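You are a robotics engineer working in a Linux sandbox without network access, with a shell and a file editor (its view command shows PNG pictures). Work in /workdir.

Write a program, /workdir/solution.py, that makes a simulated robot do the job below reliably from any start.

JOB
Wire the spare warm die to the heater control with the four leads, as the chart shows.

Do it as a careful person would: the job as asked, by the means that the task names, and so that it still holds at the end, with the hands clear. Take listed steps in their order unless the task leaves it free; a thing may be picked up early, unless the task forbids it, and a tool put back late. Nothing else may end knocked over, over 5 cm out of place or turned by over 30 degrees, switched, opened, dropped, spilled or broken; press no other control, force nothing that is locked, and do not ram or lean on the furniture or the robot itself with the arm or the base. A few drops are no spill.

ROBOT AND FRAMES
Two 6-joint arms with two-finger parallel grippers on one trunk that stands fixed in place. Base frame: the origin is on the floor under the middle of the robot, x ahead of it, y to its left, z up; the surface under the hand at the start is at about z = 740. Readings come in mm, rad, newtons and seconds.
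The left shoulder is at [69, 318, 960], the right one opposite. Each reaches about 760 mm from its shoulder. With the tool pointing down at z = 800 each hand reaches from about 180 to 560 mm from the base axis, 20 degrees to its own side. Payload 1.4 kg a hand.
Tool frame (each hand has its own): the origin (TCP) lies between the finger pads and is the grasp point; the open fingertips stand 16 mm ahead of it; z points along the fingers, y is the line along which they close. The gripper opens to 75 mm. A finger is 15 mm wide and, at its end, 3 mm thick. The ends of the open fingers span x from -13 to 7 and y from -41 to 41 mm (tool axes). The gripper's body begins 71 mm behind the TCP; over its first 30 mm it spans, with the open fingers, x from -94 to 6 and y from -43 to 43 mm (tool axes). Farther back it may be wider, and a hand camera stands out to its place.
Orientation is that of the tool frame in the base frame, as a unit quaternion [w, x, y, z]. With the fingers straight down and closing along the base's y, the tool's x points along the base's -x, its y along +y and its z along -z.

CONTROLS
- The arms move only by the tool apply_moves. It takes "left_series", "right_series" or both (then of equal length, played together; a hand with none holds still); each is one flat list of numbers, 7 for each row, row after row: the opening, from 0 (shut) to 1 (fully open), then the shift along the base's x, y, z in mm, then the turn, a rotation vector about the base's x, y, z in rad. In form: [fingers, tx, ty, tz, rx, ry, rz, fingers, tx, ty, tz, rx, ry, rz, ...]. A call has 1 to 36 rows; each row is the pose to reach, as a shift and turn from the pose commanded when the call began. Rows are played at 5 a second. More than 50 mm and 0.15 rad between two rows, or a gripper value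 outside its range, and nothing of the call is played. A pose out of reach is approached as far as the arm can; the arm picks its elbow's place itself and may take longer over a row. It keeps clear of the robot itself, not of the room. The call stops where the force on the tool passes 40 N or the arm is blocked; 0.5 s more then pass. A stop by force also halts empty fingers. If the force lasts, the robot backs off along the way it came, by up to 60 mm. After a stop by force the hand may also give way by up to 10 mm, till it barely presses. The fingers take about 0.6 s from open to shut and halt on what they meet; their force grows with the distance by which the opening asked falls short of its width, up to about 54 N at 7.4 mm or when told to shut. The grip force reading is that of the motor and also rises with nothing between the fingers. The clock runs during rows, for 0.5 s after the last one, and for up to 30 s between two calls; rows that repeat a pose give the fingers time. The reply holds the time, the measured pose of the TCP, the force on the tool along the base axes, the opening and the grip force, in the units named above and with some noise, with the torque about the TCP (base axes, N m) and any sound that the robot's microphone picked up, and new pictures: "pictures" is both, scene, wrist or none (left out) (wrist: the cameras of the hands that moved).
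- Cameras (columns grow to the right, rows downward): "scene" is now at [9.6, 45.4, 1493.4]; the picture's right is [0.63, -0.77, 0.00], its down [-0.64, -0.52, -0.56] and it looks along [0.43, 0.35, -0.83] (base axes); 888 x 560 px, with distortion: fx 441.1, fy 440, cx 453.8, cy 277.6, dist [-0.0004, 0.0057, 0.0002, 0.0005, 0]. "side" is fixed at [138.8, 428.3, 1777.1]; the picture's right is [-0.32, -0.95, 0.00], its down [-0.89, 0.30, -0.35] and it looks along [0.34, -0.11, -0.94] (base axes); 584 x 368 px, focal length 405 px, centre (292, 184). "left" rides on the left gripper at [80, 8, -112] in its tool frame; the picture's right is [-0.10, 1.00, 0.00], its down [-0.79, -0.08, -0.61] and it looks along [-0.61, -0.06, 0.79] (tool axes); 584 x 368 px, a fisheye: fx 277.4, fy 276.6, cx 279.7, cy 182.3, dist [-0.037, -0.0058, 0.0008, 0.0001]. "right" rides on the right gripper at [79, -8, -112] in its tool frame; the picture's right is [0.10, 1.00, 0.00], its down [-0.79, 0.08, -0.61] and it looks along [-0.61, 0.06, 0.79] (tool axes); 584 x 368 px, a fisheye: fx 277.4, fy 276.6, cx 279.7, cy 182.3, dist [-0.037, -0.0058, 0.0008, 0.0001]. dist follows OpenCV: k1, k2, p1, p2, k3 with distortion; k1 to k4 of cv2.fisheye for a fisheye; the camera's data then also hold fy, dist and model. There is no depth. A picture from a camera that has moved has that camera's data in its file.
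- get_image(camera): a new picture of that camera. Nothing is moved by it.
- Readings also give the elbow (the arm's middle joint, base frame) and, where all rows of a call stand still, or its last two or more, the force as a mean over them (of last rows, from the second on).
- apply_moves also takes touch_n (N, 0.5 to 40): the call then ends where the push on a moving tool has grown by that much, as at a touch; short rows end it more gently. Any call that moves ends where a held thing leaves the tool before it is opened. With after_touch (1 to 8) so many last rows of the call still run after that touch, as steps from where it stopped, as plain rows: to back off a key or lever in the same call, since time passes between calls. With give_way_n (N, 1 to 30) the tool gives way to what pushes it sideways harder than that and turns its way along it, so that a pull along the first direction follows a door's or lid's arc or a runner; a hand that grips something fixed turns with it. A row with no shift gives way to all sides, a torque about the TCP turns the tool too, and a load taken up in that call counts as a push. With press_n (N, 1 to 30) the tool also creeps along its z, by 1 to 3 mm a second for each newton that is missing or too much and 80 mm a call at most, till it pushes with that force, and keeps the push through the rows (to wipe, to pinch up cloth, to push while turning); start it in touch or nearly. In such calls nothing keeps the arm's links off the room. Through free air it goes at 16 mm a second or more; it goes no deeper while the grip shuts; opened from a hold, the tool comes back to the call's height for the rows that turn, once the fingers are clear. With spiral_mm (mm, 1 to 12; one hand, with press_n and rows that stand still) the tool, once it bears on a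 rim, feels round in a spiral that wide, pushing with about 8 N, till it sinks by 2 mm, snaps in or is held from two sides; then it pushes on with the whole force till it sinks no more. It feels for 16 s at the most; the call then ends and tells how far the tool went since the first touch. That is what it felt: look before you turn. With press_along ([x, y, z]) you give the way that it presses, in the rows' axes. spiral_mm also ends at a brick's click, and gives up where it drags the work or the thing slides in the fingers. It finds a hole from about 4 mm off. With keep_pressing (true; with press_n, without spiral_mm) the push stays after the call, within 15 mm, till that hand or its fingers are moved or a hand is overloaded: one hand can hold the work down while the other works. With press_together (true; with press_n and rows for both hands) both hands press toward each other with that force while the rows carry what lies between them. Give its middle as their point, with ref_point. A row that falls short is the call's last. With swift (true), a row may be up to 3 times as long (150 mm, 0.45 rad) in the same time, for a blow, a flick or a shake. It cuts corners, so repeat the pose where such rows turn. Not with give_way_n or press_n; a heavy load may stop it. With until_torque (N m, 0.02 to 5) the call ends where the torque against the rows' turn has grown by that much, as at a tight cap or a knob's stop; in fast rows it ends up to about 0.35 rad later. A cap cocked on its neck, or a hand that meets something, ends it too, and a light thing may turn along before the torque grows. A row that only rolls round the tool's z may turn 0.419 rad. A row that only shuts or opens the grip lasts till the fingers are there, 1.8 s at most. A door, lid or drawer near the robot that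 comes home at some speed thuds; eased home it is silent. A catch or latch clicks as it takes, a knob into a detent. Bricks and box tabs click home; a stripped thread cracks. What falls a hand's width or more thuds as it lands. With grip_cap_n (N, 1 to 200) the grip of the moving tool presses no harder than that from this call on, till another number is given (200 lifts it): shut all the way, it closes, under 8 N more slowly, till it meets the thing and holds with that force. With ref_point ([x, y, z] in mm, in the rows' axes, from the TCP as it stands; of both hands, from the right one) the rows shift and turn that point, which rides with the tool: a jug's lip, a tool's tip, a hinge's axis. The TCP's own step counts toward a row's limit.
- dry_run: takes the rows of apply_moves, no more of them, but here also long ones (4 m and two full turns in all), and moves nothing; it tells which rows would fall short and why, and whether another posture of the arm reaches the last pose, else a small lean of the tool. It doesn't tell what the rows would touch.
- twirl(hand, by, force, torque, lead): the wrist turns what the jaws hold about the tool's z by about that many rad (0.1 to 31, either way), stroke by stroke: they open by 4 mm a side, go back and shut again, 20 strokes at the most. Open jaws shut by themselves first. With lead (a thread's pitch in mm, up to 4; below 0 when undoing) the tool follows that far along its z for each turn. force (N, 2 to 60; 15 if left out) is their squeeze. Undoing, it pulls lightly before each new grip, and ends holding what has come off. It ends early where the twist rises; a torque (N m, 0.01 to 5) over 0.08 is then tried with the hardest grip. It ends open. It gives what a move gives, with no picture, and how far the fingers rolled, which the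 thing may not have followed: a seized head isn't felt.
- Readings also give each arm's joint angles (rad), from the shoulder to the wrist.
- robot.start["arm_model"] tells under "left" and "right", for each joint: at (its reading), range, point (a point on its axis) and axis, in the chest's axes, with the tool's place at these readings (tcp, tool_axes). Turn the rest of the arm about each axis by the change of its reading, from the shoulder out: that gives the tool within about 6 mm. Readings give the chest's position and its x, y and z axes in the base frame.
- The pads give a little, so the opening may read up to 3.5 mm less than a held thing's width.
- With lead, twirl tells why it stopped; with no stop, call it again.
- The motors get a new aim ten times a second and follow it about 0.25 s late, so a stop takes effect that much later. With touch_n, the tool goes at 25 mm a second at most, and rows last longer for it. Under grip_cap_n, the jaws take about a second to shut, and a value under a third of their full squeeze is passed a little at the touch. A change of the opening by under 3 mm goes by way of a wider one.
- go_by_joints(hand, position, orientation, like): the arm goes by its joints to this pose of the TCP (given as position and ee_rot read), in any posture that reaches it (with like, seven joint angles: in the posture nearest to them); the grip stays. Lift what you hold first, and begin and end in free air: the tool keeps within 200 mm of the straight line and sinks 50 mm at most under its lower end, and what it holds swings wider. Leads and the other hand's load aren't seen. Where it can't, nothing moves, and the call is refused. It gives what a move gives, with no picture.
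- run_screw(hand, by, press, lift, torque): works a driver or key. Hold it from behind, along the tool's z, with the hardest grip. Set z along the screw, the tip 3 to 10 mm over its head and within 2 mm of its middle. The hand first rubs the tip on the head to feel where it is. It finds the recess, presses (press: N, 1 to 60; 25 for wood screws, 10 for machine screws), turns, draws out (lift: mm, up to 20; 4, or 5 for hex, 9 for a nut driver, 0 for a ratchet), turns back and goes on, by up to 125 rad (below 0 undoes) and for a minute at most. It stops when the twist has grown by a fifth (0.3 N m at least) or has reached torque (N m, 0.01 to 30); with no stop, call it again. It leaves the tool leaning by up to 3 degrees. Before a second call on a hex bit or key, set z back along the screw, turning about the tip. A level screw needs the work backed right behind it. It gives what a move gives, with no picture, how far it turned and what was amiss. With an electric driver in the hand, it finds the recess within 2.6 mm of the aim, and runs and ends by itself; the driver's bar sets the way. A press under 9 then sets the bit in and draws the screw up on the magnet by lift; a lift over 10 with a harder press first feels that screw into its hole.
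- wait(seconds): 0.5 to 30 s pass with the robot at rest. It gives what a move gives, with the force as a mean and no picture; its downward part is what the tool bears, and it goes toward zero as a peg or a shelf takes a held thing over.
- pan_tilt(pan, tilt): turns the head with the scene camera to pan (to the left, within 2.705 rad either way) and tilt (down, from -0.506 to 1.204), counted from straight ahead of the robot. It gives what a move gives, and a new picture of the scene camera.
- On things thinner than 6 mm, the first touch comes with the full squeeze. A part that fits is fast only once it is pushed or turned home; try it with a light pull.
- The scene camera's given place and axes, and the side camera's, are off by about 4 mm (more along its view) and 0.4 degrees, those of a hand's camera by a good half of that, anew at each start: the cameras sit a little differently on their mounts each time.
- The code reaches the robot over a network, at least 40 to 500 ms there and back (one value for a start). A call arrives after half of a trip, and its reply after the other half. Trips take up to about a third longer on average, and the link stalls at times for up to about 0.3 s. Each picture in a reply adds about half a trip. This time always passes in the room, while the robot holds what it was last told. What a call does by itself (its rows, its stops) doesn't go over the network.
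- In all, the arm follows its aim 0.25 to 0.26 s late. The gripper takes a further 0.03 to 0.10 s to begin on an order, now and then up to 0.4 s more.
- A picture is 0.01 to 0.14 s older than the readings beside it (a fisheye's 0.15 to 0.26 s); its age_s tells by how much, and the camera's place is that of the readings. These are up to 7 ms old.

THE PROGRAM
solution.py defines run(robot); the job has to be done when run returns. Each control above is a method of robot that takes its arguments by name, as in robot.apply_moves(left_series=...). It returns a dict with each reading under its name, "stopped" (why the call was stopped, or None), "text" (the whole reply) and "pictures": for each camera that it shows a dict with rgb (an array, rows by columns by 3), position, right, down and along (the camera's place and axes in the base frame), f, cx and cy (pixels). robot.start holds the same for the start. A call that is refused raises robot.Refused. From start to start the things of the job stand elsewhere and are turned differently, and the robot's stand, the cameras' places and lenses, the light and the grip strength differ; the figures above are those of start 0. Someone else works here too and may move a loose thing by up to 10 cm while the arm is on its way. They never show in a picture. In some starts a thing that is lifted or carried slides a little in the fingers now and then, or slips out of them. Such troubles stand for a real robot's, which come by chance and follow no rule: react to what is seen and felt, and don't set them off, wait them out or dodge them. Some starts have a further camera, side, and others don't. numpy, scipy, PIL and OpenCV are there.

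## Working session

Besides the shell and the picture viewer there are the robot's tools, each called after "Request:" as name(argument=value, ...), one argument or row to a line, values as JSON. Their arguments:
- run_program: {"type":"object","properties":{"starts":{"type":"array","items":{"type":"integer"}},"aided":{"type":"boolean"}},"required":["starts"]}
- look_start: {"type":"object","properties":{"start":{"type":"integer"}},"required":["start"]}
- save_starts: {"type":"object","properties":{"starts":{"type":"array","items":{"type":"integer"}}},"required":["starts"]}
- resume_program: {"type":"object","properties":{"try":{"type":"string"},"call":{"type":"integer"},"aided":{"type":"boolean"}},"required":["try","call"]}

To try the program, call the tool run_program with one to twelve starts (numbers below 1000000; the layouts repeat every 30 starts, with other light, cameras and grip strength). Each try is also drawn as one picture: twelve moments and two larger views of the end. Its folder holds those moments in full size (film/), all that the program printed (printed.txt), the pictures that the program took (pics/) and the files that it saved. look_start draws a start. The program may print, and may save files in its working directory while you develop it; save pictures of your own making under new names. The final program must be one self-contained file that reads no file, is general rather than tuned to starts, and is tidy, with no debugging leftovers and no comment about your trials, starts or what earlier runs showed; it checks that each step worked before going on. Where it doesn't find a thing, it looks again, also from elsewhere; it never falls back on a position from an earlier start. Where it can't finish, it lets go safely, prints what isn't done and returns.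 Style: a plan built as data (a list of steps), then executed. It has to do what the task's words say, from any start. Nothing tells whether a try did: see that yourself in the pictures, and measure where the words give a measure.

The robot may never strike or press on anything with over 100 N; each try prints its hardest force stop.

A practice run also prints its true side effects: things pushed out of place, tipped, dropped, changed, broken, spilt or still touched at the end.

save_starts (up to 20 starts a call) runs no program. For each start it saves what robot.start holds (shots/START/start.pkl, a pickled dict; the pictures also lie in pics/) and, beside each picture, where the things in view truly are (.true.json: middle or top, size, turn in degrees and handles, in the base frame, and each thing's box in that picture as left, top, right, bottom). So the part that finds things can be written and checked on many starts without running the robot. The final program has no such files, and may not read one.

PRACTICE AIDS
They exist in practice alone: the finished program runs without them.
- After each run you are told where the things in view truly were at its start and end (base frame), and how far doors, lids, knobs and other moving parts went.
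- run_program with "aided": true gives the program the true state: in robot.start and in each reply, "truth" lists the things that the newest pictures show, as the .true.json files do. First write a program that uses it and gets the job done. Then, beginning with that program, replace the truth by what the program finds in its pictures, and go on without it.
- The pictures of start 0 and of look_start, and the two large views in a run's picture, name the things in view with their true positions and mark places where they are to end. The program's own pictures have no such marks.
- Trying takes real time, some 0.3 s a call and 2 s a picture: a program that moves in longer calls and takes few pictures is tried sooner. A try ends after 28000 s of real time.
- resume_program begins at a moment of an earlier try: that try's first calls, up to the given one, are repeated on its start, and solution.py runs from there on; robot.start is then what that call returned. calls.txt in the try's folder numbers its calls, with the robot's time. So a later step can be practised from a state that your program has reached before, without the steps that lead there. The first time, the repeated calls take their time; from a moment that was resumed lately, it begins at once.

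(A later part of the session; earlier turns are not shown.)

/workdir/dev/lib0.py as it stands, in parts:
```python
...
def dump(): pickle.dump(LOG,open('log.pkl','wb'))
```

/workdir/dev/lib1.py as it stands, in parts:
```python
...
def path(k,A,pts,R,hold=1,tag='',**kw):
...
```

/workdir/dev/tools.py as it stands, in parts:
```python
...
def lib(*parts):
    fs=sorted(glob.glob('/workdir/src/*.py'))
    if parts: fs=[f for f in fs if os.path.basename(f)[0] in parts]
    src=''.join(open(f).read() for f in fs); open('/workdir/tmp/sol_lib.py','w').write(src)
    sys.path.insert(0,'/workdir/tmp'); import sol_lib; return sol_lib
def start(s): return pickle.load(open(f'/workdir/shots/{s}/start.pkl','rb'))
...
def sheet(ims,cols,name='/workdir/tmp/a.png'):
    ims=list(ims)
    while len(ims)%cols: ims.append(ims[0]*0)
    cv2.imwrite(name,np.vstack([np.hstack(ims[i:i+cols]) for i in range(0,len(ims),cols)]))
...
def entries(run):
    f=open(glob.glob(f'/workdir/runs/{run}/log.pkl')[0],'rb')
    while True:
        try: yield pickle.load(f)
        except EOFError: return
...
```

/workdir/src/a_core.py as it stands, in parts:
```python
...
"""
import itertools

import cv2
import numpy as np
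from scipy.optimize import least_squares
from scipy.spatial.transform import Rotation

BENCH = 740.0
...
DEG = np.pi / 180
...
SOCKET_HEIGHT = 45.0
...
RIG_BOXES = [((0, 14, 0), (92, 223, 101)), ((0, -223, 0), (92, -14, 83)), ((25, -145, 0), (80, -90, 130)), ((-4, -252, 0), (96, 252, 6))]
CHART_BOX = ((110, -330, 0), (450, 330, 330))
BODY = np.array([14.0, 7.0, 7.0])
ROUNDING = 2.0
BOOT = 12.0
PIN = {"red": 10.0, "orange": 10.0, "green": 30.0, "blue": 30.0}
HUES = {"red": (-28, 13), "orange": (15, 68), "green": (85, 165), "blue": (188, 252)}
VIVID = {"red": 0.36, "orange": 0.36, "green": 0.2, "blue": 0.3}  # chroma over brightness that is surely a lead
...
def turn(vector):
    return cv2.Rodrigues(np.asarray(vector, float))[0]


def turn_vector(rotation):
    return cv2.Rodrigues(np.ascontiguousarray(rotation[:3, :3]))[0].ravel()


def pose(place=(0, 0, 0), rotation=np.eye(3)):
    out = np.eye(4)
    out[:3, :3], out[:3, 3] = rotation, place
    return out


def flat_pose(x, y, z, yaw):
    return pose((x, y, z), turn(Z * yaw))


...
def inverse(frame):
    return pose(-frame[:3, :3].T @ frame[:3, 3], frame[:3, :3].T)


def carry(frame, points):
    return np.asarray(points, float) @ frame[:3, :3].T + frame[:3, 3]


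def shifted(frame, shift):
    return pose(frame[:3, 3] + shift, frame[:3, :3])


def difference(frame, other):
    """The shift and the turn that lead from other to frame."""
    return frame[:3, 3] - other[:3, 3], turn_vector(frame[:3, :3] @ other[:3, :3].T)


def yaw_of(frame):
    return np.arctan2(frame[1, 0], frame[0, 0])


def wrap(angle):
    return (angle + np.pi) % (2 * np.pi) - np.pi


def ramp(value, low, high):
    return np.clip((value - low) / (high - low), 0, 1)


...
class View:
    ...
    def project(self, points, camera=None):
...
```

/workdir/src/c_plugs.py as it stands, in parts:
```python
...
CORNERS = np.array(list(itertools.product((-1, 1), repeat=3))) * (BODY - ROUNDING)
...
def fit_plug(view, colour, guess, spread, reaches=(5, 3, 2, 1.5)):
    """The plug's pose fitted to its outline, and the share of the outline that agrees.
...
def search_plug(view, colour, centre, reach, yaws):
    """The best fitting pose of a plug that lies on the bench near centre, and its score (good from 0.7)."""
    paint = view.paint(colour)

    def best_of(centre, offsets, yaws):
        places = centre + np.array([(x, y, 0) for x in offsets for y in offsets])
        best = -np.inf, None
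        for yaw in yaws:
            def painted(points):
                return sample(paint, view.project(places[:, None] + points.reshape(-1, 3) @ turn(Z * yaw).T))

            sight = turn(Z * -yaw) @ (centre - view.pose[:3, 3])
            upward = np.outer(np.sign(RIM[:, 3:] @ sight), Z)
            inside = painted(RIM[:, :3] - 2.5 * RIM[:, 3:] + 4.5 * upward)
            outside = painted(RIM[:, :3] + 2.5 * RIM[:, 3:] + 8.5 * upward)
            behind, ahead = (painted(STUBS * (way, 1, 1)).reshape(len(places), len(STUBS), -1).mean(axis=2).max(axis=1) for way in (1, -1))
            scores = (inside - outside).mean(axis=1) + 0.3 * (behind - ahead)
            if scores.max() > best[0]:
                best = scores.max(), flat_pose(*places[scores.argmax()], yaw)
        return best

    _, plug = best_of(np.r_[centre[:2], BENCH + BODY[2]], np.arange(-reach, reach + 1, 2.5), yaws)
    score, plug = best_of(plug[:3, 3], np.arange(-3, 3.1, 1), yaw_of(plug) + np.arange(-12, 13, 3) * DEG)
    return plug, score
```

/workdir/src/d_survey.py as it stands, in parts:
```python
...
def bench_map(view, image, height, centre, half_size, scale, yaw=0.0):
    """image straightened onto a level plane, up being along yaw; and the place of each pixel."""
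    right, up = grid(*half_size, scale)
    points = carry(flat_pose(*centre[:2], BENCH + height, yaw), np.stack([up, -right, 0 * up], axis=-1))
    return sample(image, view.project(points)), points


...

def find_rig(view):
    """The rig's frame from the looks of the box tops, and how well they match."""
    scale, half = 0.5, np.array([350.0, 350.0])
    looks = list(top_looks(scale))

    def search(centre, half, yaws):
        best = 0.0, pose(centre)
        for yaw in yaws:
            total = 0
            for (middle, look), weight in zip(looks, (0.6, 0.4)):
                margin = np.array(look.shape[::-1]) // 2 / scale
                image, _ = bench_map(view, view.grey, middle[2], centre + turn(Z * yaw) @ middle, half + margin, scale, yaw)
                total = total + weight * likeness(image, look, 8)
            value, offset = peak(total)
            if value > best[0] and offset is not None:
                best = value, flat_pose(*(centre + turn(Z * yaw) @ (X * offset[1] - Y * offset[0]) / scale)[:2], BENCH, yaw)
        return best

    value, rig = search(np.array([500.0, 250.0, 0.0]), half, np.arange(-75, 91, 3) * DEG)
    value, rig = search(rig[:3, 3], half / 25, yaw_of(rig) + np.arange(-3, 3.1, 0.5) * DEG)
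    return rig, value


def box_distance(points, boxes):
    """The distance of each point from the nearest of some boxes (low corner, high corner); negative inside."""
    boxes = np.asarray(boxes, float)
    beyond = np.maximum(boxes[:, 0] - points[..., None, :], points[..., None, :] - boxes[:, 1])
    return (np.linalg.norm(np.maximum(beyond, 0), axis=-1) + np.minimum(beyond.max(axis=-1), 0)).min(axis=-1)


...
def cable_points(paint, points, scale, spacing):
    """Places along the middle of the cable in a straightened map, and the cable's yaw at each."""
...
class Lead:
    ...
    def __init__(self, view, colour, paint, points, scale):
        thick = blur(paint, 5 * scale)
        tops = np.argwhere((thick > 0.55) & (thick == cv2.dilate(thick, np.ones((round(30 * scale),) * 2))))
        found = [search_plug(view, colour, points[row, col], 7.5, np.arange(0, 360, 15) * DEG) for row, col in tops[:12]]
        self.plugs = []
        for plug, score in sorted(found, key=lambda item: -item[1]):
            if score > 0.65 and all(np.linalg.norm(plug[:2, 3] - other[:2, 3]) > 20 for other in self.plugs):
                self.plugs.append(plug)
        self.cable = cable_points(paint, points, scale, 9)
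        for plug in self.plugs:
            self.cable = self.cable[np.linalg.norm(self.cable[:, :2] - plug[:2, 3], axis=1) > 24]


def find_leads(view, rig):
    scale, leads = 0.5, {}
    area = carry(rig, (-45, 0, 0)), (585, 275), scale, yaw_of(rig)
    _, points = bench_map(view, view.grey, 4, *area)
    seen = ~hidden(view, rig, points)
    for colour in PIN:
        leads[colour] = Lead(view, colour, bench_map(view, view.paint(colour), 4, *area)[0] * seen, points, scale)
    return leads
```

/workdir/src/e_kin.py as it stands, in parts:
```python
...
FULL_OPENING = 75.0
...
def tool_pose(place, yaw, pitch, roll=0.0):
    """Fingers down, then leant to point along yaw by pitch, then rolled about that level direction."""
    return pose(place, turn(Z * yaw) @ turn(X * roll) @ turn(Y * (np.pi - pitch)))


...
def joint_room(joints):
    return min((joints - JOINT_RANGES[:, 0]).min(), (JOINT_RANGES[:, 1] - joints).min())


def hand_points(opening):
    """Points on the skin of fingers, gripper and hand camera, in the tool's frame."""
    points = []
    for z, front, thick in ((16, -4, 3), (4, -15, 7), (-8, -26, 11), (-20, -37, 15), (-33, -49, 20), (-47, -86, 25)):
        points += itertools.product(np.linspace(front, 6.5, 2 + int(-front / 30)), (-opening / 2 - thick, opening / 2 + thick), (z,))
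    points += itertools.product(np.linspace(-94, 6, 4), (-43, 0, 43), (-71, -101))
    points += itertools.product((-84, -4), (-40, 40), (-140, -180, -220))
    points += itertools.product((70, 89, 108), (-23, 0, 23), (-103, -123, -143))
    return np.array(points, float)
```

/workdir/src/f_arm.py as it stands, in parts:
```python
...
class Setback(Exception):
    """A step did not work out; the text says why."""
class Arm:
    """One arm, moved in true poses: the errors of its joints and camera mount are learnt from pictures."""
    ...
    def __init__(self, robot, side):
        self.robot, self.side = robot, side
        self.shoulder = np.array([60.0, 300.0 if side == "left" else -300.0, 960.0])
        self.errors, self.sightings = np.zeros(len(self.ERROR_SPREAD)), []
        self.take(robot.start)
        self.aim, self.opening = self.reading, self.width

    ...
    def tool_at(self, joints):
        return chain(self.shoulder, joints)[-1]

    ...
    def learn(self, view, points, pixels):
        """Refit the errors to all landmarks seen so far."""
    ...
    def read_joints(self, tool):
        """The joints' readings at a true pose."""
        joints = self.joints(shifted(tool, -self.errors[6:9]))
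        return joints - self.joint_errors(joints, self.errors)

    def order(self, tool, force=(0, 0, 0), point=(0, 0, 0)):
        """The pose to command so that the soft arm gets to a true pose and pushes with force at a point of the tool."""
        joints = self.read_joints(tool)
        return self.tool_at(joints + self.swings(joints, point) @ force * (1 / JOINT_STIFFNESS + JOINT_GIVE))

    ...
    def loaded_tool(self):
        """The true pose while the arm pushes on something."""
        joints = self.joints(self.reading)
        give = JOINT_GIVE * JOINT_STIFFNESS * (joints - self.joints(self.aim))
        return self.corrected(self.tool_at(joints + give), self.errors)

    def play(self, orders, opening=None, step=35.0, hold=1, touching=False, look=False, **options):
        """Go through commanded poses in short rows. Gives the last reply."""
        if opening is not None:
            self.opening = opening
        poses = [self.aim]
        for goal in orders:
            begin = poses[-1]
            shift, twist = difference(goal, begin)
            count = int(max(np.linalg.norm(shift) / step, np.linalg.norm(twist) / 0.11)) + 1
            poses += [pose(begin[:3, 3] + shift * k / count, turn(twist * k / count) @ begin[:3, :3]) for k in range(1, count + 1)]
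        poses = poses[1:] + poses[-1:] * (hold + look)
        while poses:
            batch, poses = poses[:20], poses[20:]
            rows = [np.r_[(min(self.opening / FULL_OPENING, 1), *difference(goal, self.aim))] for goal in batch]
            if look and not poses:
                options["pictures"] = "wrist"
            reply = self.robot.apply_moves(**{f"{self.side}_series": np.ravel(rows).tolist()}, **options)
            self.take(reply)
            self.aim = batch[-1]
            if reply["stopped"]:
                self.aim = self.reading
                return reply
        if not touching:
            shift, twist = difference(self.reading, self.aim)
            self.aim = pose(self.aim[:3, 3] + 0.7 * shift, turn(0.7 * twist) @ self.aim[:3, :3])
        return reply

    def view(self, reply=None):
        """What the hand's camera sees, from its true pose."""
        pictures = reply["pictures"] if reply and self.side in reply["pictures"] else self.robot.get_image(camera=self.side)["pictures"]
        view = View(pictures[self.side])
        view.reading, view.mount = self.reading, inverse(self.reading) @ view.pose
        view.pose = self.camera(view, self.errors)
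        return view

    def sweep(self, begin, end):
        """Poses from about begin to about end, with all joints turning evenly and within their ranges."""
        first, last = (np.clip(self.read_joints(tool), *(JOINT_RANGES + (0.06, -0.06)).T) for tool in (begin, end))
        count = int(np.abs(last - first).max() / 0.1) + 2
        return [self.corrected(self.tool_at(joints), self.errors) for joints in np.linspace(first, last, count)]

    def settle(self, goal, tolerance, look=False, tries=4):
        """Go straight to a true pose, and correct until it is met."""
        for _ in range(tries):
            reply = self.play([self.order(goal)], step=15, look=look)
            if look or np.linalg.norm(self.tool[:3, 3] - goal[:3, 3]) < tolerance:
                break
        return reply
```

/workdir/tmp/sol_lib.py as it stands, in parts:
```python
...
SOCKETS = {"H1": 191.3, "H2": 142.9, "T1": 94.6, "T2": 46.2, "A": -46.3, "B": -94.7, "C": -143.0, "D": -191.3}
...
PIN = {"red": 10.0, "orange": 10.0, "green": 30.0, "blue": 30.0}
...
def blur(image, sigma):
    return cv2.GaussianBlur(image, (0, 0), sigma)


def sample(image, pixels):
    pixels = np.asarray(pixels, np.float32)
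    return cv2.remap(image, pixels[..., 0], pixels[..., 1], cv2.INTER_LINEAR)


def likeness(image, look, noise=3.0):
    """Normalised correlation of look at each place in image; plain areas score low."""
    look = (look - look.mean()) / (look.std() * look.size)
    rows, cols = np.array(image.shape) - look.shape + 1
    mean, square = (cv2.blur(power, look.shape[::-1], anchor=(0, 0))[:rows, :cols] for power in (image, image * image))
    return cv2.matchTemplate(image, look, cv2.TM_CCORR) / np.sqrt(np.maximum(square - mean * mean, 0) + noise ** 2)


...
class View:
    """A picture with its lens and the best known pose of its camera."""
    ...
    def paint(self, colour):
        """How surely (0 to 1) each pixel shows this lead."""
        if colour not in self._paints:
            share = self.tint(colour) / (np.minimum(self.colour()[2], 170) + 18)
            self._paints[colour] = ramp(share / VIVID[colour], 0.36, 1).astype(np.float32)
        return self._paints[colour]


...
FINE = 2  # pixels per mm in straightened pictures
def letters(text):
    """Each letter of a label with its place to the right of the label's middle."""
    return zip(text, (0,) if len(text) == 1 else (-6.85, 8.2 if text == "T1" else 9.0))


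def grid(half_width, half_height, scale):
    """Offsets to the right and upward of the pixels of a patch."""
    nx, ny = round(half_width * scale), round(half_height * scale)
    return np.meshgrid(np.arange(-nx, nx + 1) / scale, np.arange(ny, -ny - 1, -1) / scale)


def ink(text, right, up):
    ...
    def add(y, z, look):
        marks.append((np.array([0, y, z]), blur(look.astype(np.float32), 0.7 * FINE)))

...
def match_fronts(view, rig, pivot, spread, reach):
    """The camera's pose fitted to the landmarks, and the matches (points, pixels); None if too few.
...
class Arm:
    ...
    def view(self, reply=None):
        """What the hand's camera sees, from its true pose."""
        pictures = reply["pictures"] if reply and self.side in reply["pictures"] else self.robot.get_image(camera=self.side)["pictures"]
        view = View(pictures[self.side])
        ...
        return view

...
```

View /workdir/tmp/a.png

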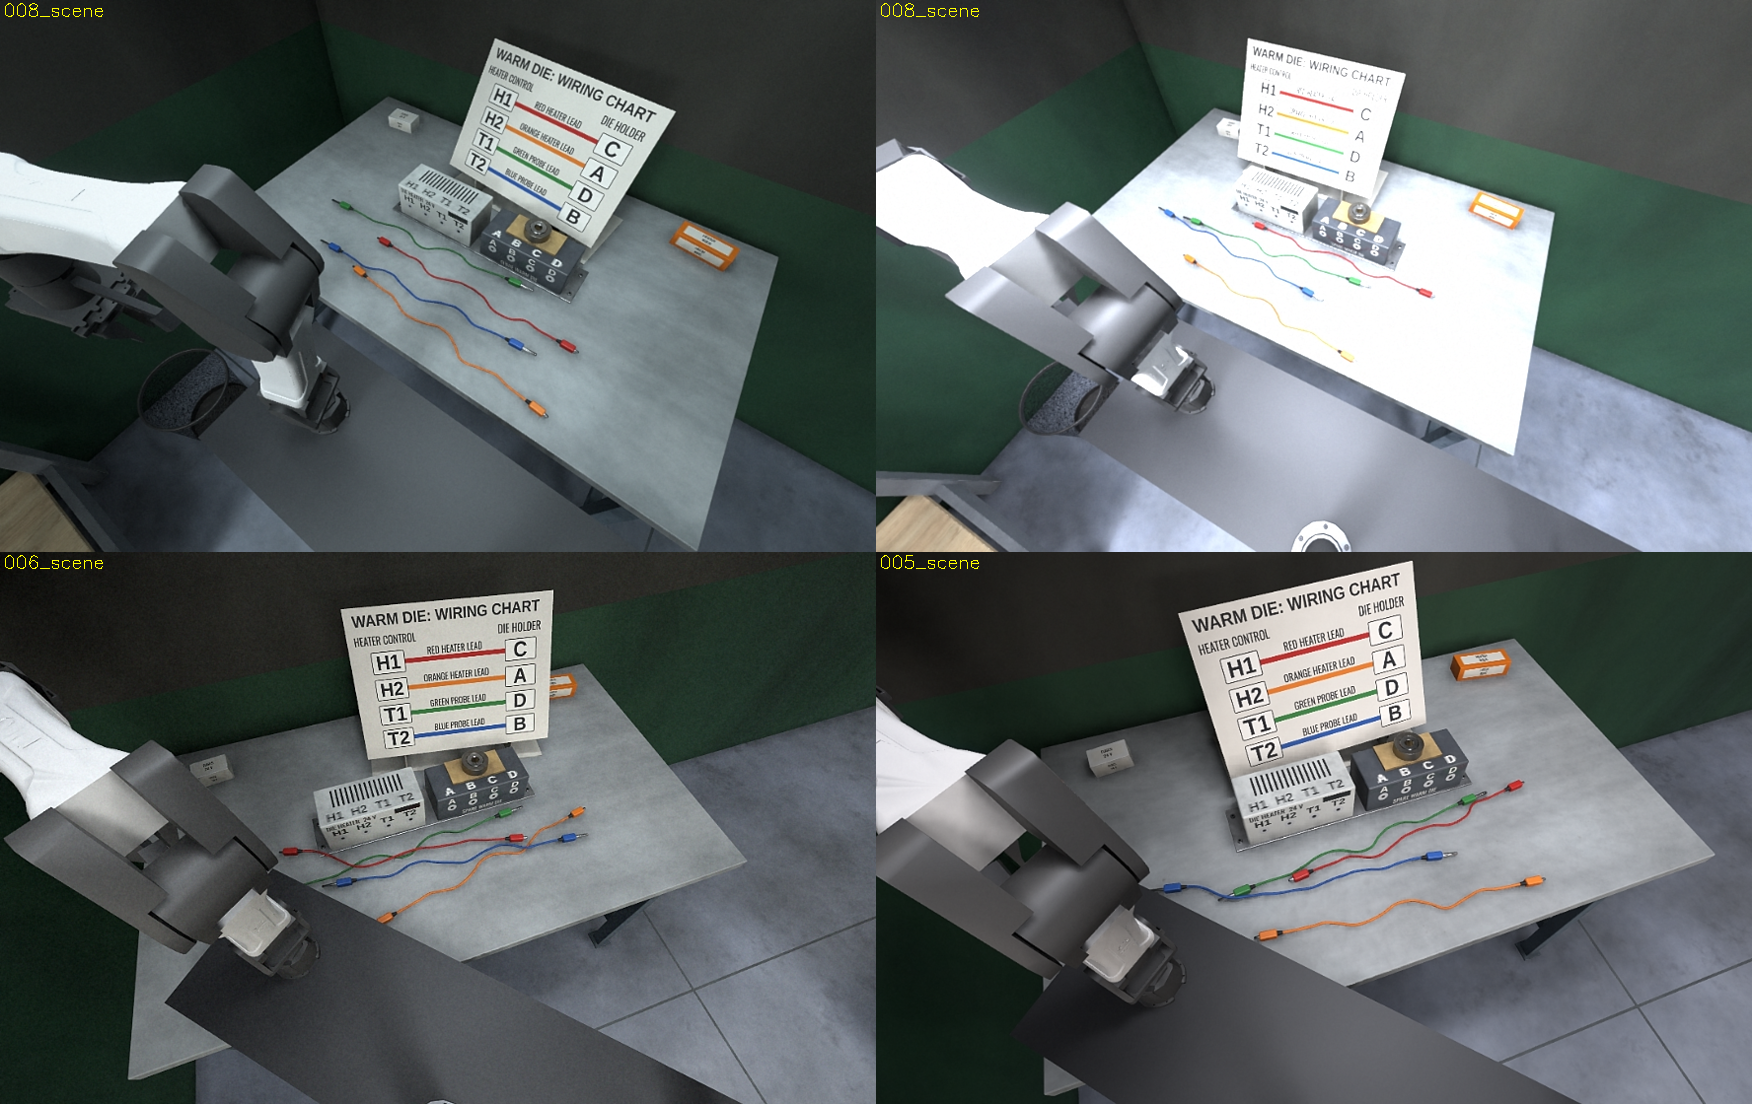

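```bash
cd /workdir; cat > src/d_tchart.py <<'EOF'
# ---------------------------------------------------------------- the chart

BAR_LENGTH, ROW_PITCH, LABEL_OFFSET = 85.0, 25.0, 18.0  # in units in which its letters match the socket labels


def find_bar(view, colour):
    """The left and right end of this colour's bar on the chart, in pixels; None if there is none."""
    count, labels, stats, _ = cv2.connectedComponentsWithStats((view.paint(colour) > 0.4).astype(np.uint8))
    best = 0, None
    for label in np.flatnonzero((stats[:, cv2.CC_STAT_AREA] > 100) & (stats[:, cv2.CC_STAT_AREA] < 2500)):
        pixels = np.argwhere(labels == label)[:, ::-1].astype(float)
        spreads, axes = np.linalg.eigh(np.cov(pixels.T))
        width, length = np.sqrt(12 * spreads)
        if 8 < length / width < 35 and len(pixels) > 0.8 * width * length and length > best[0]:
            along = axes[:, 1] * np.sign(axes[0, 1])
            best = length, pixels.mean(axis=0) + np.outer(np.percentile((pixels - pixels.mean(axis=0)) @ along, (0.5, 99.5)), along)
    return best[1]


def read_chart(view):
    """For each colour, its socket on the heater and on the die holder; None if the chart cannot be read."""
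    bars = {colour: find_bar(view, colour) for colour in PIN}
    if any(ends is None for ends in bars.values()):
        return None
    colours = sorted(bars, key=lambda colour: bars[colour][:, 1].mean())
    places = np.array([(x, -row * ROW_PITCH) for row in range(len(colours)) for x in (0, BAR_LENGTH)])
    homography, _ = cv2.findHomography(places, np.vstack([bars[colour] for colour in colours]))
    right, up = grid(20, 14, FINE)
    columns = []
    for side, x in ((1, -LABEL_OFFSET), (-1, BAR_LENGTH + LABEL_OFFSET)):
        names = [name for name, y in SOCKETS.items() if side * y > 0]
        patches = [sample(view.grey, cv2.perspectiveTransform(np.dstack([right + x, up - row * ROW_PITCH]), homography)) for row in range(len(colours))]
        looks = {name: -blur(ink(name, *grid(7.5 * len(name) + 1, 9, FINE)).astype(np.float32), 0.8 * FINE) for name in names}
        scores = [{name: likeness(patch, look).max() for name, look in looks.items()} for patch in patches]
        ranked = sorted((sum(row[name] for row, name in zip(scores, order)), order) for order in itertools.permutations(names))
        if ranked[-1][0] < 0.55 * len(names) or ranked[-1][0] - ranked[-2][0] < 0.08:
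            return None
        columns.append(ranked[-1][1])
    return dict(zip(colours, zip(*columns)))


EOF
cat > tmp/c2.py <<'EOF'
import sys; sys.path.insert(0,'/workdir/dev')
from tools import *
S=lib(); ims=[]
for s in (13,15,16,19,26,29,1,7):
    v=S.View(start(s)['pictures']['scene'])
    bars={c:S.find_bar(v,c) for c in S.PIN}
    if any(b is None for b in bars.values()): print(s,[c for c in bars if bars[c] is None]); continue
    cs=sorted(bars,key=lambda c:bars[c][:,1].mean())
    pl=np.array([(x,-r*S.ROW_PITCH) for r in range(4) for x in (0,S.BAR_LENGTH)]); H,_=cv2.findHomography(pl,np.vstack([bars[c] for c in cs]))
    right,up=S.grid(85,55,4); im=S.sample(v.rgb,cv2.perspectiveTransform(np.dstack([right+S.BAR_LENGTH/2,up-1.5*S.ROW_PITCH]),H))[:,:,::-1].copy()
    for r,(a,b) in enumerate((('H1','C'),('H2','A'),('T1','D'),('T2','B'))):
        if r%2: continue
        for n,x in ((a,-S.LABEL_OFFSET),(b,S.BAR_LENGTH+S.LABEL_OFFSET)):
            k=S.ink(n,right+S.BAR_LENGTH/2-x,up-1.5*S.ROW_PITCH+r*S.ROW_PITCH); im[(k>0.05)&(k<0.95)]=(0,0,255)
    ims.append(label(im,str(s)))
sheet(ims[:4],2)
EOF
python3 tmp/c2.py
```

```text
15 ['red']
19 ['red', 'orange', 'green']
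29 ['red', 'orange']
```

View /workdir/tmp/a.png

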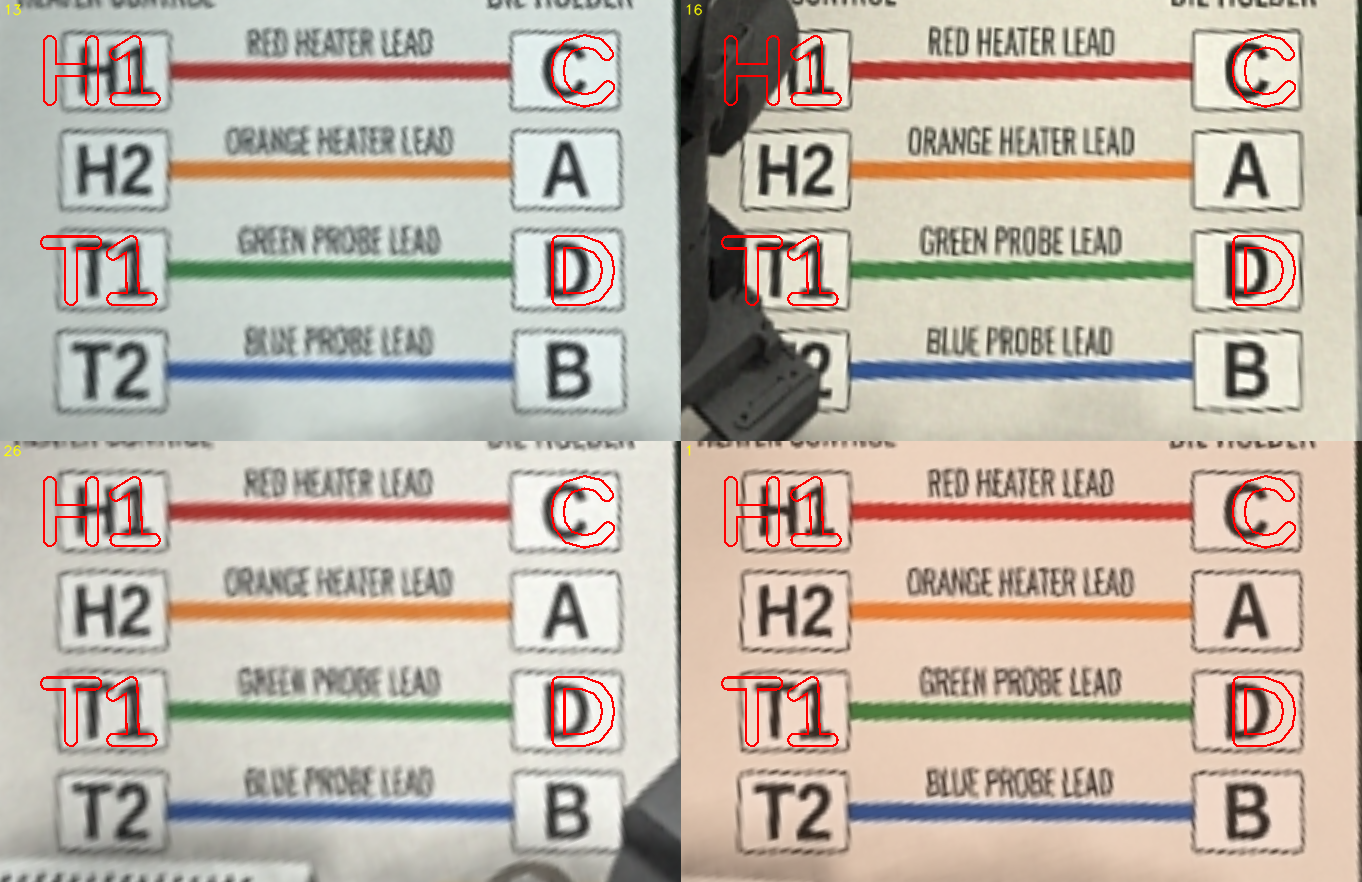

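```bash
cd /workdir; python3 - <<'EOF'
p='src/d_tchart.py'; s=open(p).read()
s=s.replace("85.0, 25.0, 18.0","121.0, 32.0, 20.5")
old=s[s.index("    right, up = grid(20, 14, FINE)"):s.index("        ranked =")]
new='''    right, up = grid(12, 13, FINE)

    def score(name, x, row):
        values = []
        for letter, offset in letters(name):
            patch = sample(view.grey, cv2.perspectiveTransform(np.dstack([right + x + 0.85 * offset, up - row * ROW_PITCH]), homography))
            values.append(likeness(patch, -blur(ink(letter, *grid(8, 9.5, FINE)).astype(np.float32), 0.7 * FINE)).max())
        return np.mean(values)

    columns = []
    for side, x in ((1, -LABEL_OFFSET), (-1, BAR_LENGTH + LABEL_OFFSET)):
        names = [name for name, y in SOCKETS.items() if side * y > 0]
        scores = [{name: score(name, x, row) for name in names} for row in range(len(colours))]
'''
s=s.replace(old,new).replace("        if ranked[-1][0] < 0.55","        DBG.append((round(ranked[-1][0]/4,2),round(ranked[-1][0]-ranked[-2][0],2)))\n        if ranked[-1][0] < 0.55")
open(p,'w').write(s)
EOF
cat > tmp/c3.py <<'EOF'
import sys; sys.path.insert(0,'/workdir/dev')
from tools import *
S=lib(); want={'red':('H1','C'),'orange':('H2','A'),'green':('T1','D'),'blue':('T2','B')}
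pics=[(s,start(s)['pictures']['scene']) for s in range(50)]
for run in ('014_start13','012_start5','012_start15','012_start29'):
    for n,tag,d in entries(run):
        if tag=='pan_tilt': pics.append((run,d[1]['pictures']['scene']))
for s,p in pics:
    S.DBG=[]; v=S.View(p); r=S.read_chart(v)
    print(s,'ok' if r==want else r,[(float(a),float(b)) for a,b in S.DBG] or [c for c in S.PIN if S.find_bar(v,c) is None],end=' | ')
EOF
python3 tmp/c3.py
```

```text
0 None [(0.7599999904632568, 0.2199999988079071), (0.3199999928474426, 0.009999999776482582)] | 1 ok [(0.9300000071525574, 0.3400000035762787), (0.9399999976158142, 0.44999998807907104)] | 2 ok [(0.9399999976158142, 0.3499999940395355), (0.9300000071525574, 0.44999998807907104)] | 3 None ['red'] | 4 ok [(0.9300000071525574, 0.3199999928474426), (0.949999988079071, 0.4399999976158142)] | 5 ok [(0.8600000143051147, 0.3199999928474426), (0.8500000238418579, 0.4099999964237213)] | 6 ok [(0.9100000262260437, 0.30000001192092896), (0.5899999737739563, 0.14000000059604645)] | 7 ok [(0.9399999976158142, 0.3199999928474426), (0.9399999976158142, 0.4399999976158142)] | 8 ok [(0.9399999976158142, 0.3199999928474426), (0.949999988079071, 0.4399999976158142)] | 9 ok [(0.9399999976158142, 0.3199999928474426), (0.9399999976158142, 0.44999998807907104)] | 10 ok [(0.9399999976158142, 0.3400000035762787), (0.7900000214576721, 0.25)] | 11 ok [(0.9200000166893005, 0.3100000023841858), (0.949999988079071, 0.4300000071525574)] | 12 ok [(0.9399999976158142, 0.30000001192092896), (0.949999988079071, 0.4399999976158142)] | 13 ok [(0.9300000071525574, 0.3199999928474426), (0.9399999976158142, 0.4300000071525574)] | 14 ok [(0.9399999976158142, 0.3100000023841858), (0.949999988079071, 0.4300000071525574)] | 15 None ['red'] | 16 ok [(0.75, 0.27000001072883606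), (0.9300000071525574, 0.4399999976158142)] | 17 ok [(0.8799999952316284, 0.3199999928474426), (0.9399999976158142, 0.41999998688697815)] | 18 ok [(0.9300000071525574, 0.33000001311302185), (0.9399999976158142, 0.4399999976158142)] | 19 None ['red', 'orange', 'green'] | 20 ok [(0.8899999856948853, 0.33000001311302185), (0.9300000071525574, 0.4399999976158142)] | 21 ok [(0.9300000071525574, 0.33000001311302185), (0.9300000071525574, 0.4399999976158142)] | 22 None [(0.6000000238418579, 0.07999999821186066)] | 23 ok [(0.9100000262260437, 0.3100000023841858), (0.7200000286102295, 0.2199999988079071)] | 24 None ['red', 'orange', 'green', 'blue'] | 25 None ['orange', 'green'] | 26 ok [(0.9300000071525574, 0.33000001311302185), (0.949999988079071, 0.4399999976158142)] | 27 ok [(0.9399999976158142, 0.33000001311302185), (0.9399999976158142, 0.4399999976158142)] | 28 None ['red', 'orange'] | 29 None ['red', 'orange'] | 30 ok [(0.9399999976158142, 0.3400000035762787), (0.8299999833106995, 0.27000001072883606)] | 31 ok [(0.9300000071525574, 0.3400000035762787), (0.7300000190734863, 0.11999999731779099)] | 32 ok [(0.9300000071525574, 0.33000001311302185), (0.949999988079071, 0.4300000071525574)] | 33 None ['red', 'orange', 'green', 'blue'] | 34 ok [(0.9200000166893005, 0.33000001311302185), (0.9300000071525574, 0.4399999976158142)] | 35 ok [(0.9300000071525574, 0.33000001311302185), (0.9399999976158142, 0.4300000071525574)] | 36 ok [(0.9100000262260437, 0.3100000023841858), (0.6800000071525574, 0.15000000596046448)] | 37 ok [(0.9300000071525574, 0.3100000023841858), (0.9399999976158142, 0.4300000071525574)] | 38 ok [(0.9200000166893005, 0.3199999928474426), (0.6399999856948853, 0.15000000596046448)] | 39 ok [(0.9399999976158142, 0.3199999928474426), (0.9200000166893005, 0.4399999976158142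)] | 40 ok [(0.9399999976158142, 0.3199999928474426), (0.9399999976158142, 0.4300000071525574)] | 41 ok [(0.9399999976158142, 0.3100000023841858), (0.949999988079071, 0.4399999976158142)] | 42 ok [(0.8299999833106995, 0.20000000298023224), (0.949999988079071, 0.4399999976158142)] | 43 ok [(0.9399999976158142, 0.33000001311302185), (0.9300000071525574, 0.4399999976158142)] | 44 ok [(0.9399999976158142, 0.3199999928474426), (0.9399999976158142, 0.4300000071525574)] | 45 ok [(0.9399999976158142, 0.3400000035762787), (0.9399999976158142, 0.4399999976158142)] | 46 ok [(0.8600000143051147, 0.33000001311302185), (0.949999988079071, 0.44999998807907104)] | 47 ok [(0.6700000166893005, 0.20000000298023224), (0.9399999976158142, 0.4399999976158142)] | 48 ok [(0.9300000071525574, 0.33000001311302185), (0.9200000166893005, 0.4300000071525574)] | 49 None ['red', 'orange', 'green', 'blue'] | 014_start13 ok [(0.9399999976158142, 0.3199999928474426), (0.9399999976158142, 0.4399999976158142)] | 014_start13 ok [(0.9399999976158142, 0.3199999928474426), (0.9399999976158142, 0.4300000071525574)] | 012_start5 ok [(0.8500000238418579, 0.3400000035762787), (0.8500000238418579, 0.38999998569488525)] | 012_start15 ok [(0.9200000166893005, 0.3199999928474426), (0.9300000071525574, 0.4300000071525574)] | 012_start29 ok [(0.9300000071525574, 0.3400000035762787), (0.9300000071525574, 0.4300000071525574)] | 
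```

```bash
cd /workdir; python3 - <<'EOF'
def sub(p,a,b):
    s=open(p).read(); assert a in s,(p,a); open(p,'w').write(s.replace(a,b))
sub('src/a_core.py','import itertools\n','import functools\nimport itertools\n')
sub('src/a_core.py','from scipy.optimize import least_squares\n','from scipy import ndimage\nfrom scipy.optimize import least_squares\nfrom scipy.sparse.csgraph import dijkstra\n')
sub('src/a_core.py','BOOT = 12.0\n','BOOT = 12.0\nCABLE_RADIUS, CABLE_LENGTH = 2.5, 450.0\n')
sub('src/a_core.py','def wrap(angle):','''def spot(points):
    """Places on the bench as complex numbers."""
    return points[..., 0] + 1j * points[..., 1]


def wrap(angle):''')
sub('src/d_tchart.py','        DBG.append((round(ranked[-1][0]/4,2),round(ranked[-1][0]-ranked[-2][0],2)))\n','')
sub('src/d_tchart.py','< 0.55 * len(names) or ranked[-1][0] - ranked[-2][0] < 0.08','< 0.65 * len(names) or ranked[-1][0] - ranked[-2][0] < 0.12')
sub('src/c_plugs.py','a plug that lies on the bench near centre','a level plug near centre')
sub('src/c_plugs.py','best_of(np.r_[centre[:2], BENCH + BODY[2]], np','best_of(centre, np')
sub('src/d_survey.py','search_plug(view, colour, points[row, col], 7.5,','search_plug(view, colour, np.r_[points[row, col, :2], BENCH + BODY[2]], 7.5,')
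sub('src/d_survey.py','''axis=1) > 24]

''','''axis=1) > 24]
        self.spots = spot(self.cable)
        parts = [(0, self.spots, CABLE_RADIUS)]
        for plug in self.plugs:
            for first, last, radius in ((-BODY[0] - BOOT, -BODY[0], 4), (-8, 8, BODY[1]), (BODY[0], BODY[0] + PIN[colour] - 3, 3)):
                parts.append((0, spot(carry(plug, np.outer(np.linspace(first, last, 4), X))), radius))
        self.outline = np.concatenate([places for _, places, _ in parts])
        self.radii = np.concatenate([np.full(len(places), radius) for _, places, radius in parts])

    def trace(self, origin):
        """For each point of the cable, the places that lead from it to origin."""
        places = np.r_[self.spots, origin]
        hops = places[:, None] - places
        askew = np.abs(np.sin(np.angle(hops) - np.r_[self.cable[:, 2], 0]))
        askew[:, -1] = 0
        _, before = dijkstra(np.abs(hops) * (1 + np.abs(hops) / 15 + askew + askew.T) + 1e-6, indices=len(places) - 1, return_predecessors=True)
        paths = []
        for index in range(len(self.spots)):
            path = [index]
            while before[path[-1]] >= 0:
                path.append(before[path[-1]])
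            paths.append(places[path])
        return paths

''')
sub('src/d_survey.py','parts = [(0, self.spots, CABLE_RADIUS)]','parts = [(self.spots, CABLE_RADIUS)]')
sub('src/d_survey.py','parts.append((0, spot(','parts.append((spot(')
sub('src/d_survey.py','for _, places, _ in parts','for places, _ in parts')
sub('src/d_survey.py','for _, places, radius in parts','for places, radius in parts')
sub('src/d_survey.py','def find_leads(view, rig):','''def socket_pose(rig, socket, gap=0.0, roll=0.0):
    """The pose of a plug in line with a socket, its body this far from the front."""
    return rig @ pose((-gap - BODY[0], SOCKETS[socket], SOCKET_HEIGHT), turn(X * roll))


def find_gap(view, rig, socket, colour):
    """How far the body of a plug in this socket stands from the front; None if there is no such plug."""
    plug, score = search_plug(view, colour, socket_pose(rig, socket, 10)[:3, 3], 15, [yaw_of(rig)])
    ahead, aside, _ = carry(inverse(socket_pose(rig, socket)), plug[:3, 3])
    debug("gap", socket, round(-ahead, 1), round(aside, 1), round(score, 2))  #D
    return -ahead if score > 0.5 and abs(aside) < 7 and -ahead < PIN[colour] else None


def find_leads(view, rig):''')
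sub('src/e_kin.py','def hand_points(opening):','@functools.lru_cache(maxsize=None)\ndef hand_points(opening):')
s=open('src/f_arm.py').read()
a=s.index('        poses = poses[1:] + poses[-1:]'); b=s.index('    def view(')
s=s[:a]+'''        poses = poses[1:] + poses[-1:] * (hold + look)
        while poses:
            batch, poses = poses[:20], poses[20:]
            rows = [np.r_[(self.opening / FULL_OPENING, *difference(goal, self.aim))] for goal in batch]
            options = {"pictures": "wrist"} if look and not poses else {}
            reply = self.robot.apply_moves(**{f"{self.side}_series": np.ravel(rows).tolist()}, **options)
            self.take(reply)
            self.snapped |= "snap" in reply["text"]
            self.aim = batch[-1]
            if reply["stopped"] or "out of reach" in reply["text"] and not touching and np.linalg.norm(difference(self.aim, self.reading)[0]) > 8:
                self.aim = self.reading
                return reply
        if not touching:
            shift, twist = difference(self.reading, self.aim)
            self.aim = pose(self.aim[:3, 3] + 0.7 * shift, turn(0.7 * twist) @ self.aim[:3, :3])
        return reply

    def can_reach(self, tool):
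        """Whether the robot itself lets the hand stand at a true pose."""
        row = np.r_[(self.opening / FULL_OPENING, *difference(self.order(tool), self.aim))]
        return "short" not in self.robot.dry_run(**{f"{self.side}_series": row.tolist()})["text"]

'''+s[b:]
s=s.replace("touching=False, look=False, **options):","touching=False, look=False):").replace("self.aim, self.opening = self.reading, self.width","self.aim, self.opening, self.snapped = self.reading, min(self.width, FULL_OPENING), False")
s=s[:s.index('    def settle(')]+"\n"
open('src/f_arm.py','w').write(s)
EOF
cat > src/g_cell.py <<'EOF'
# ---------------------------------------------------------------- planning

ROBOT_BOXES = [((-200, -415, 700), (152, 415, 868)), ((10, 250, 850), (110, 350, 1010)), ((10, -350, 850), (110, -250, 1010))]
PLUG_PITCH = 37 * DEG  # leant this far, the hand stays above the boxes while a plug goes home
PLUG_AHEAD = 10.0  # a gripped plug's middle lies this far ahead of the TCP
PLUG_OPENING, CABLE_OPENING = 25.0, 15.0
NO_LOAD = np.zeros((0, 3))


class Grip:
    """A way to take a plug, or the cable, from the bench. The hand leans along the target's x."""

    def __init__(self, colour, target, on_plug=True, pitch=PLUG_PITCH, roll=0.0):
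        self.colour, self.target, self.on_plug, self.pitch, self.roll = colour, target, on_plug, pitch, roll
        self.opening = PLUG_OPENING if on_plug else CABLE_OPENING

    def tool(self, lift=0.0):
        """The hand's pose with the fingertips this far above the bench."""
        ahead, radius = (PLUG_AHEAD, BODY[2]) if self.on_plug else (12 * np.sin(self.pitch), CABLE_RADIUS)
        tool = tool_pose(self.target[:3, 3] - ahead * self.target[:3, 0], yaw_of(self.target), self.pitch, self.roll)
        up = self.target[:3, :3] @ turn(X * self.roll) @ Z
        lowest = carry(tool, hand_points(self.opening)[:4])[:, 2].min()
        return shifted(tool, up * (self.target[2, 3] - radius - lowest) / up[2] + Z * lift)


def lying(place, yaw, radius):
    return flat_pose(place.real, place.imag, BENCH + radius, yaw)


def length_of(path):
    return np.abs(np.diff(path)).sum()


def drag(path, places, turns):
    """Where the far end of a stiff cable gets to, and its heading, when the near end is taken to places and turned."""
    run = np.r_[0, np.cumsum(np.abs(np.diff(path)))]
    nodes = np.interp(np.linspace(0, run[-1], int(run[-1] / 25) + 2), run, path)
    links = np.diff(nodes)
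    bends = np.r_[0, np.angle(links[1:] / links[:-1])]
    points = np.tile(nodes[:, None], len(places))
    for share in np.linspace(0, 1, 17)[1:]:
        points[0], heading = nodes[0] + share * (places - nodes[0]), np.angle(links[0]) + share * turns
        for k, (link, bend) in enumerate(zip(links, bends)):
            free = wrap(np.angle(points[k + 1] - points[k]) - heading)
            heading = heading + np.clip(free, min(bend, 0) - 9 * DEG, max(bend, 0) + 9 * DEG)
            points[k + 1] = points[k] + abs(link) * np.exp(1j * heading)
    return points, heading


class Planner:
    """What is known of the bench, and the choice of grips and routes."""

    FIELD = np.arange(-400, 301, 20.0), np.arange(-640, 641, 40.0), np.arange(0, 360, 30) * DEG  # in the rig's frame

    def __init__(self, arm, rig, wiring):
        self.arm, self.rig, self.wiring = arm, rig, wiring
        self.leads, self.seated, self.failures, self.awkwardness = {}, set(), [], None

    def clearance(self, tool, opening, load=NO_LOAD):
        """The least distance of the hand, and of points that it carries, from the rig, the chart and the robot."""
        points = carry(tool, np.vstack([hand_points(round(opening)), load]))
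        plugs = [((-50, SOCKETS[name] - 9, 30), (0, SOCKETS[name] + 9, SOCKET_HEIGHT + 9)) for name in self.seated]
        return min(box_distance(carry(inverse(self.rig), points), RIG_BOXES + [CHART_BOX] + plugs).min(),
                   box_distance(points - self.arm.errors[6:9], ROBOT_BOXES).min() + 5)

    def room(self, tool):
        return joint_room(self.arm.read_joints(tool))

    def route(self, goal, opening, load, height):
        """Poses that lead to goal: up, across and down, as low as is safe."""
        arm, routes = self.arm, []
        for lift, back in itertools.product((0, 30, 70, 120, 180), (0, 35)):
            first, last = (shifted(end, Z * max(0, BENCH + height + lift - end[2, 3])) for end in (arm.tool, goal))
            last = shifted(last, -back * self.rig[:3, 0])
            swept = arm.sweep(first, last)
            straight = [pose(place, tool[:3, :3]) for place, tool in zip(np.linspace(first[:3, 3], last[:3, 3], len(swept)), swept)]
            for route in (straight, swept):
                margin = min(min(self.clearance(tool, opening, load), tool[2, 3] - BENCH - height + 35, 500 * self.room(tool) - 5) for tool in route[1:])
                routes.append((min(margin, 15) - lift / 100, route))
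                if margin >= 15:
                    return route + [goal]
        debug("tight route", max(item[0] for item in routes))  #D
        return max(routes, key=lambda item: item[0])[1] + [goal]

    # ------------------------------------------------------------ grips

    def strain(self, grip, clearance=8.0):
        """What speaks against a grip for the arm's sake: zero where it is easy, infinite where it cannot be done."""
        tool = grip.tool()
        room = self.room(tool)
        if room < 0.08 or self.room(shifted(tool, Z * 50)) < 0.08:
            return np.inf
        free = self.clearance(tool, grip.opening)
        return np.inf if free < clearance else ramp(room, 0.25, 0.08) / 2 + ramp(free, 22, 8)

    def leeway(self, grip):
        """The distance of other leads from where the fingers come down, and from a plug's pin."""
        zones = [((-13, -grip.opening / 2 - 3, -99), (13, grip.opening / 2 + 3, 99))]
        zones += [((BODY[0], -3, -99), (BODY[0] + PIN[grip.colour] + 3, 3, 99))] * grip.on_plug
        least = 50.0
        for colour, lead in self.leads.items():
            local = (lead.outline - spot(grip.target[:3, 3])) * np.exp(-1j * yaw_of(grip.target))
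            gaps = box_distance(np.column_stack([local.real, local.imag, 0 * local.real]), zones) - lead.radii
            least = gaps[(colour != grip.colour) | (np.abs(local.imag) > 7 + 0.5 * np.abs(local.real))].min(initial=least)
        return least

    def failed_at(self, grip):
        return sum(colour == grip.colour and on_plug == grip.on_plug and abs(place - spot(grip.target[:3, 3])) < 15
                   for colour, on_plug, place in self.failures)

    def plug_grips(self, colour):
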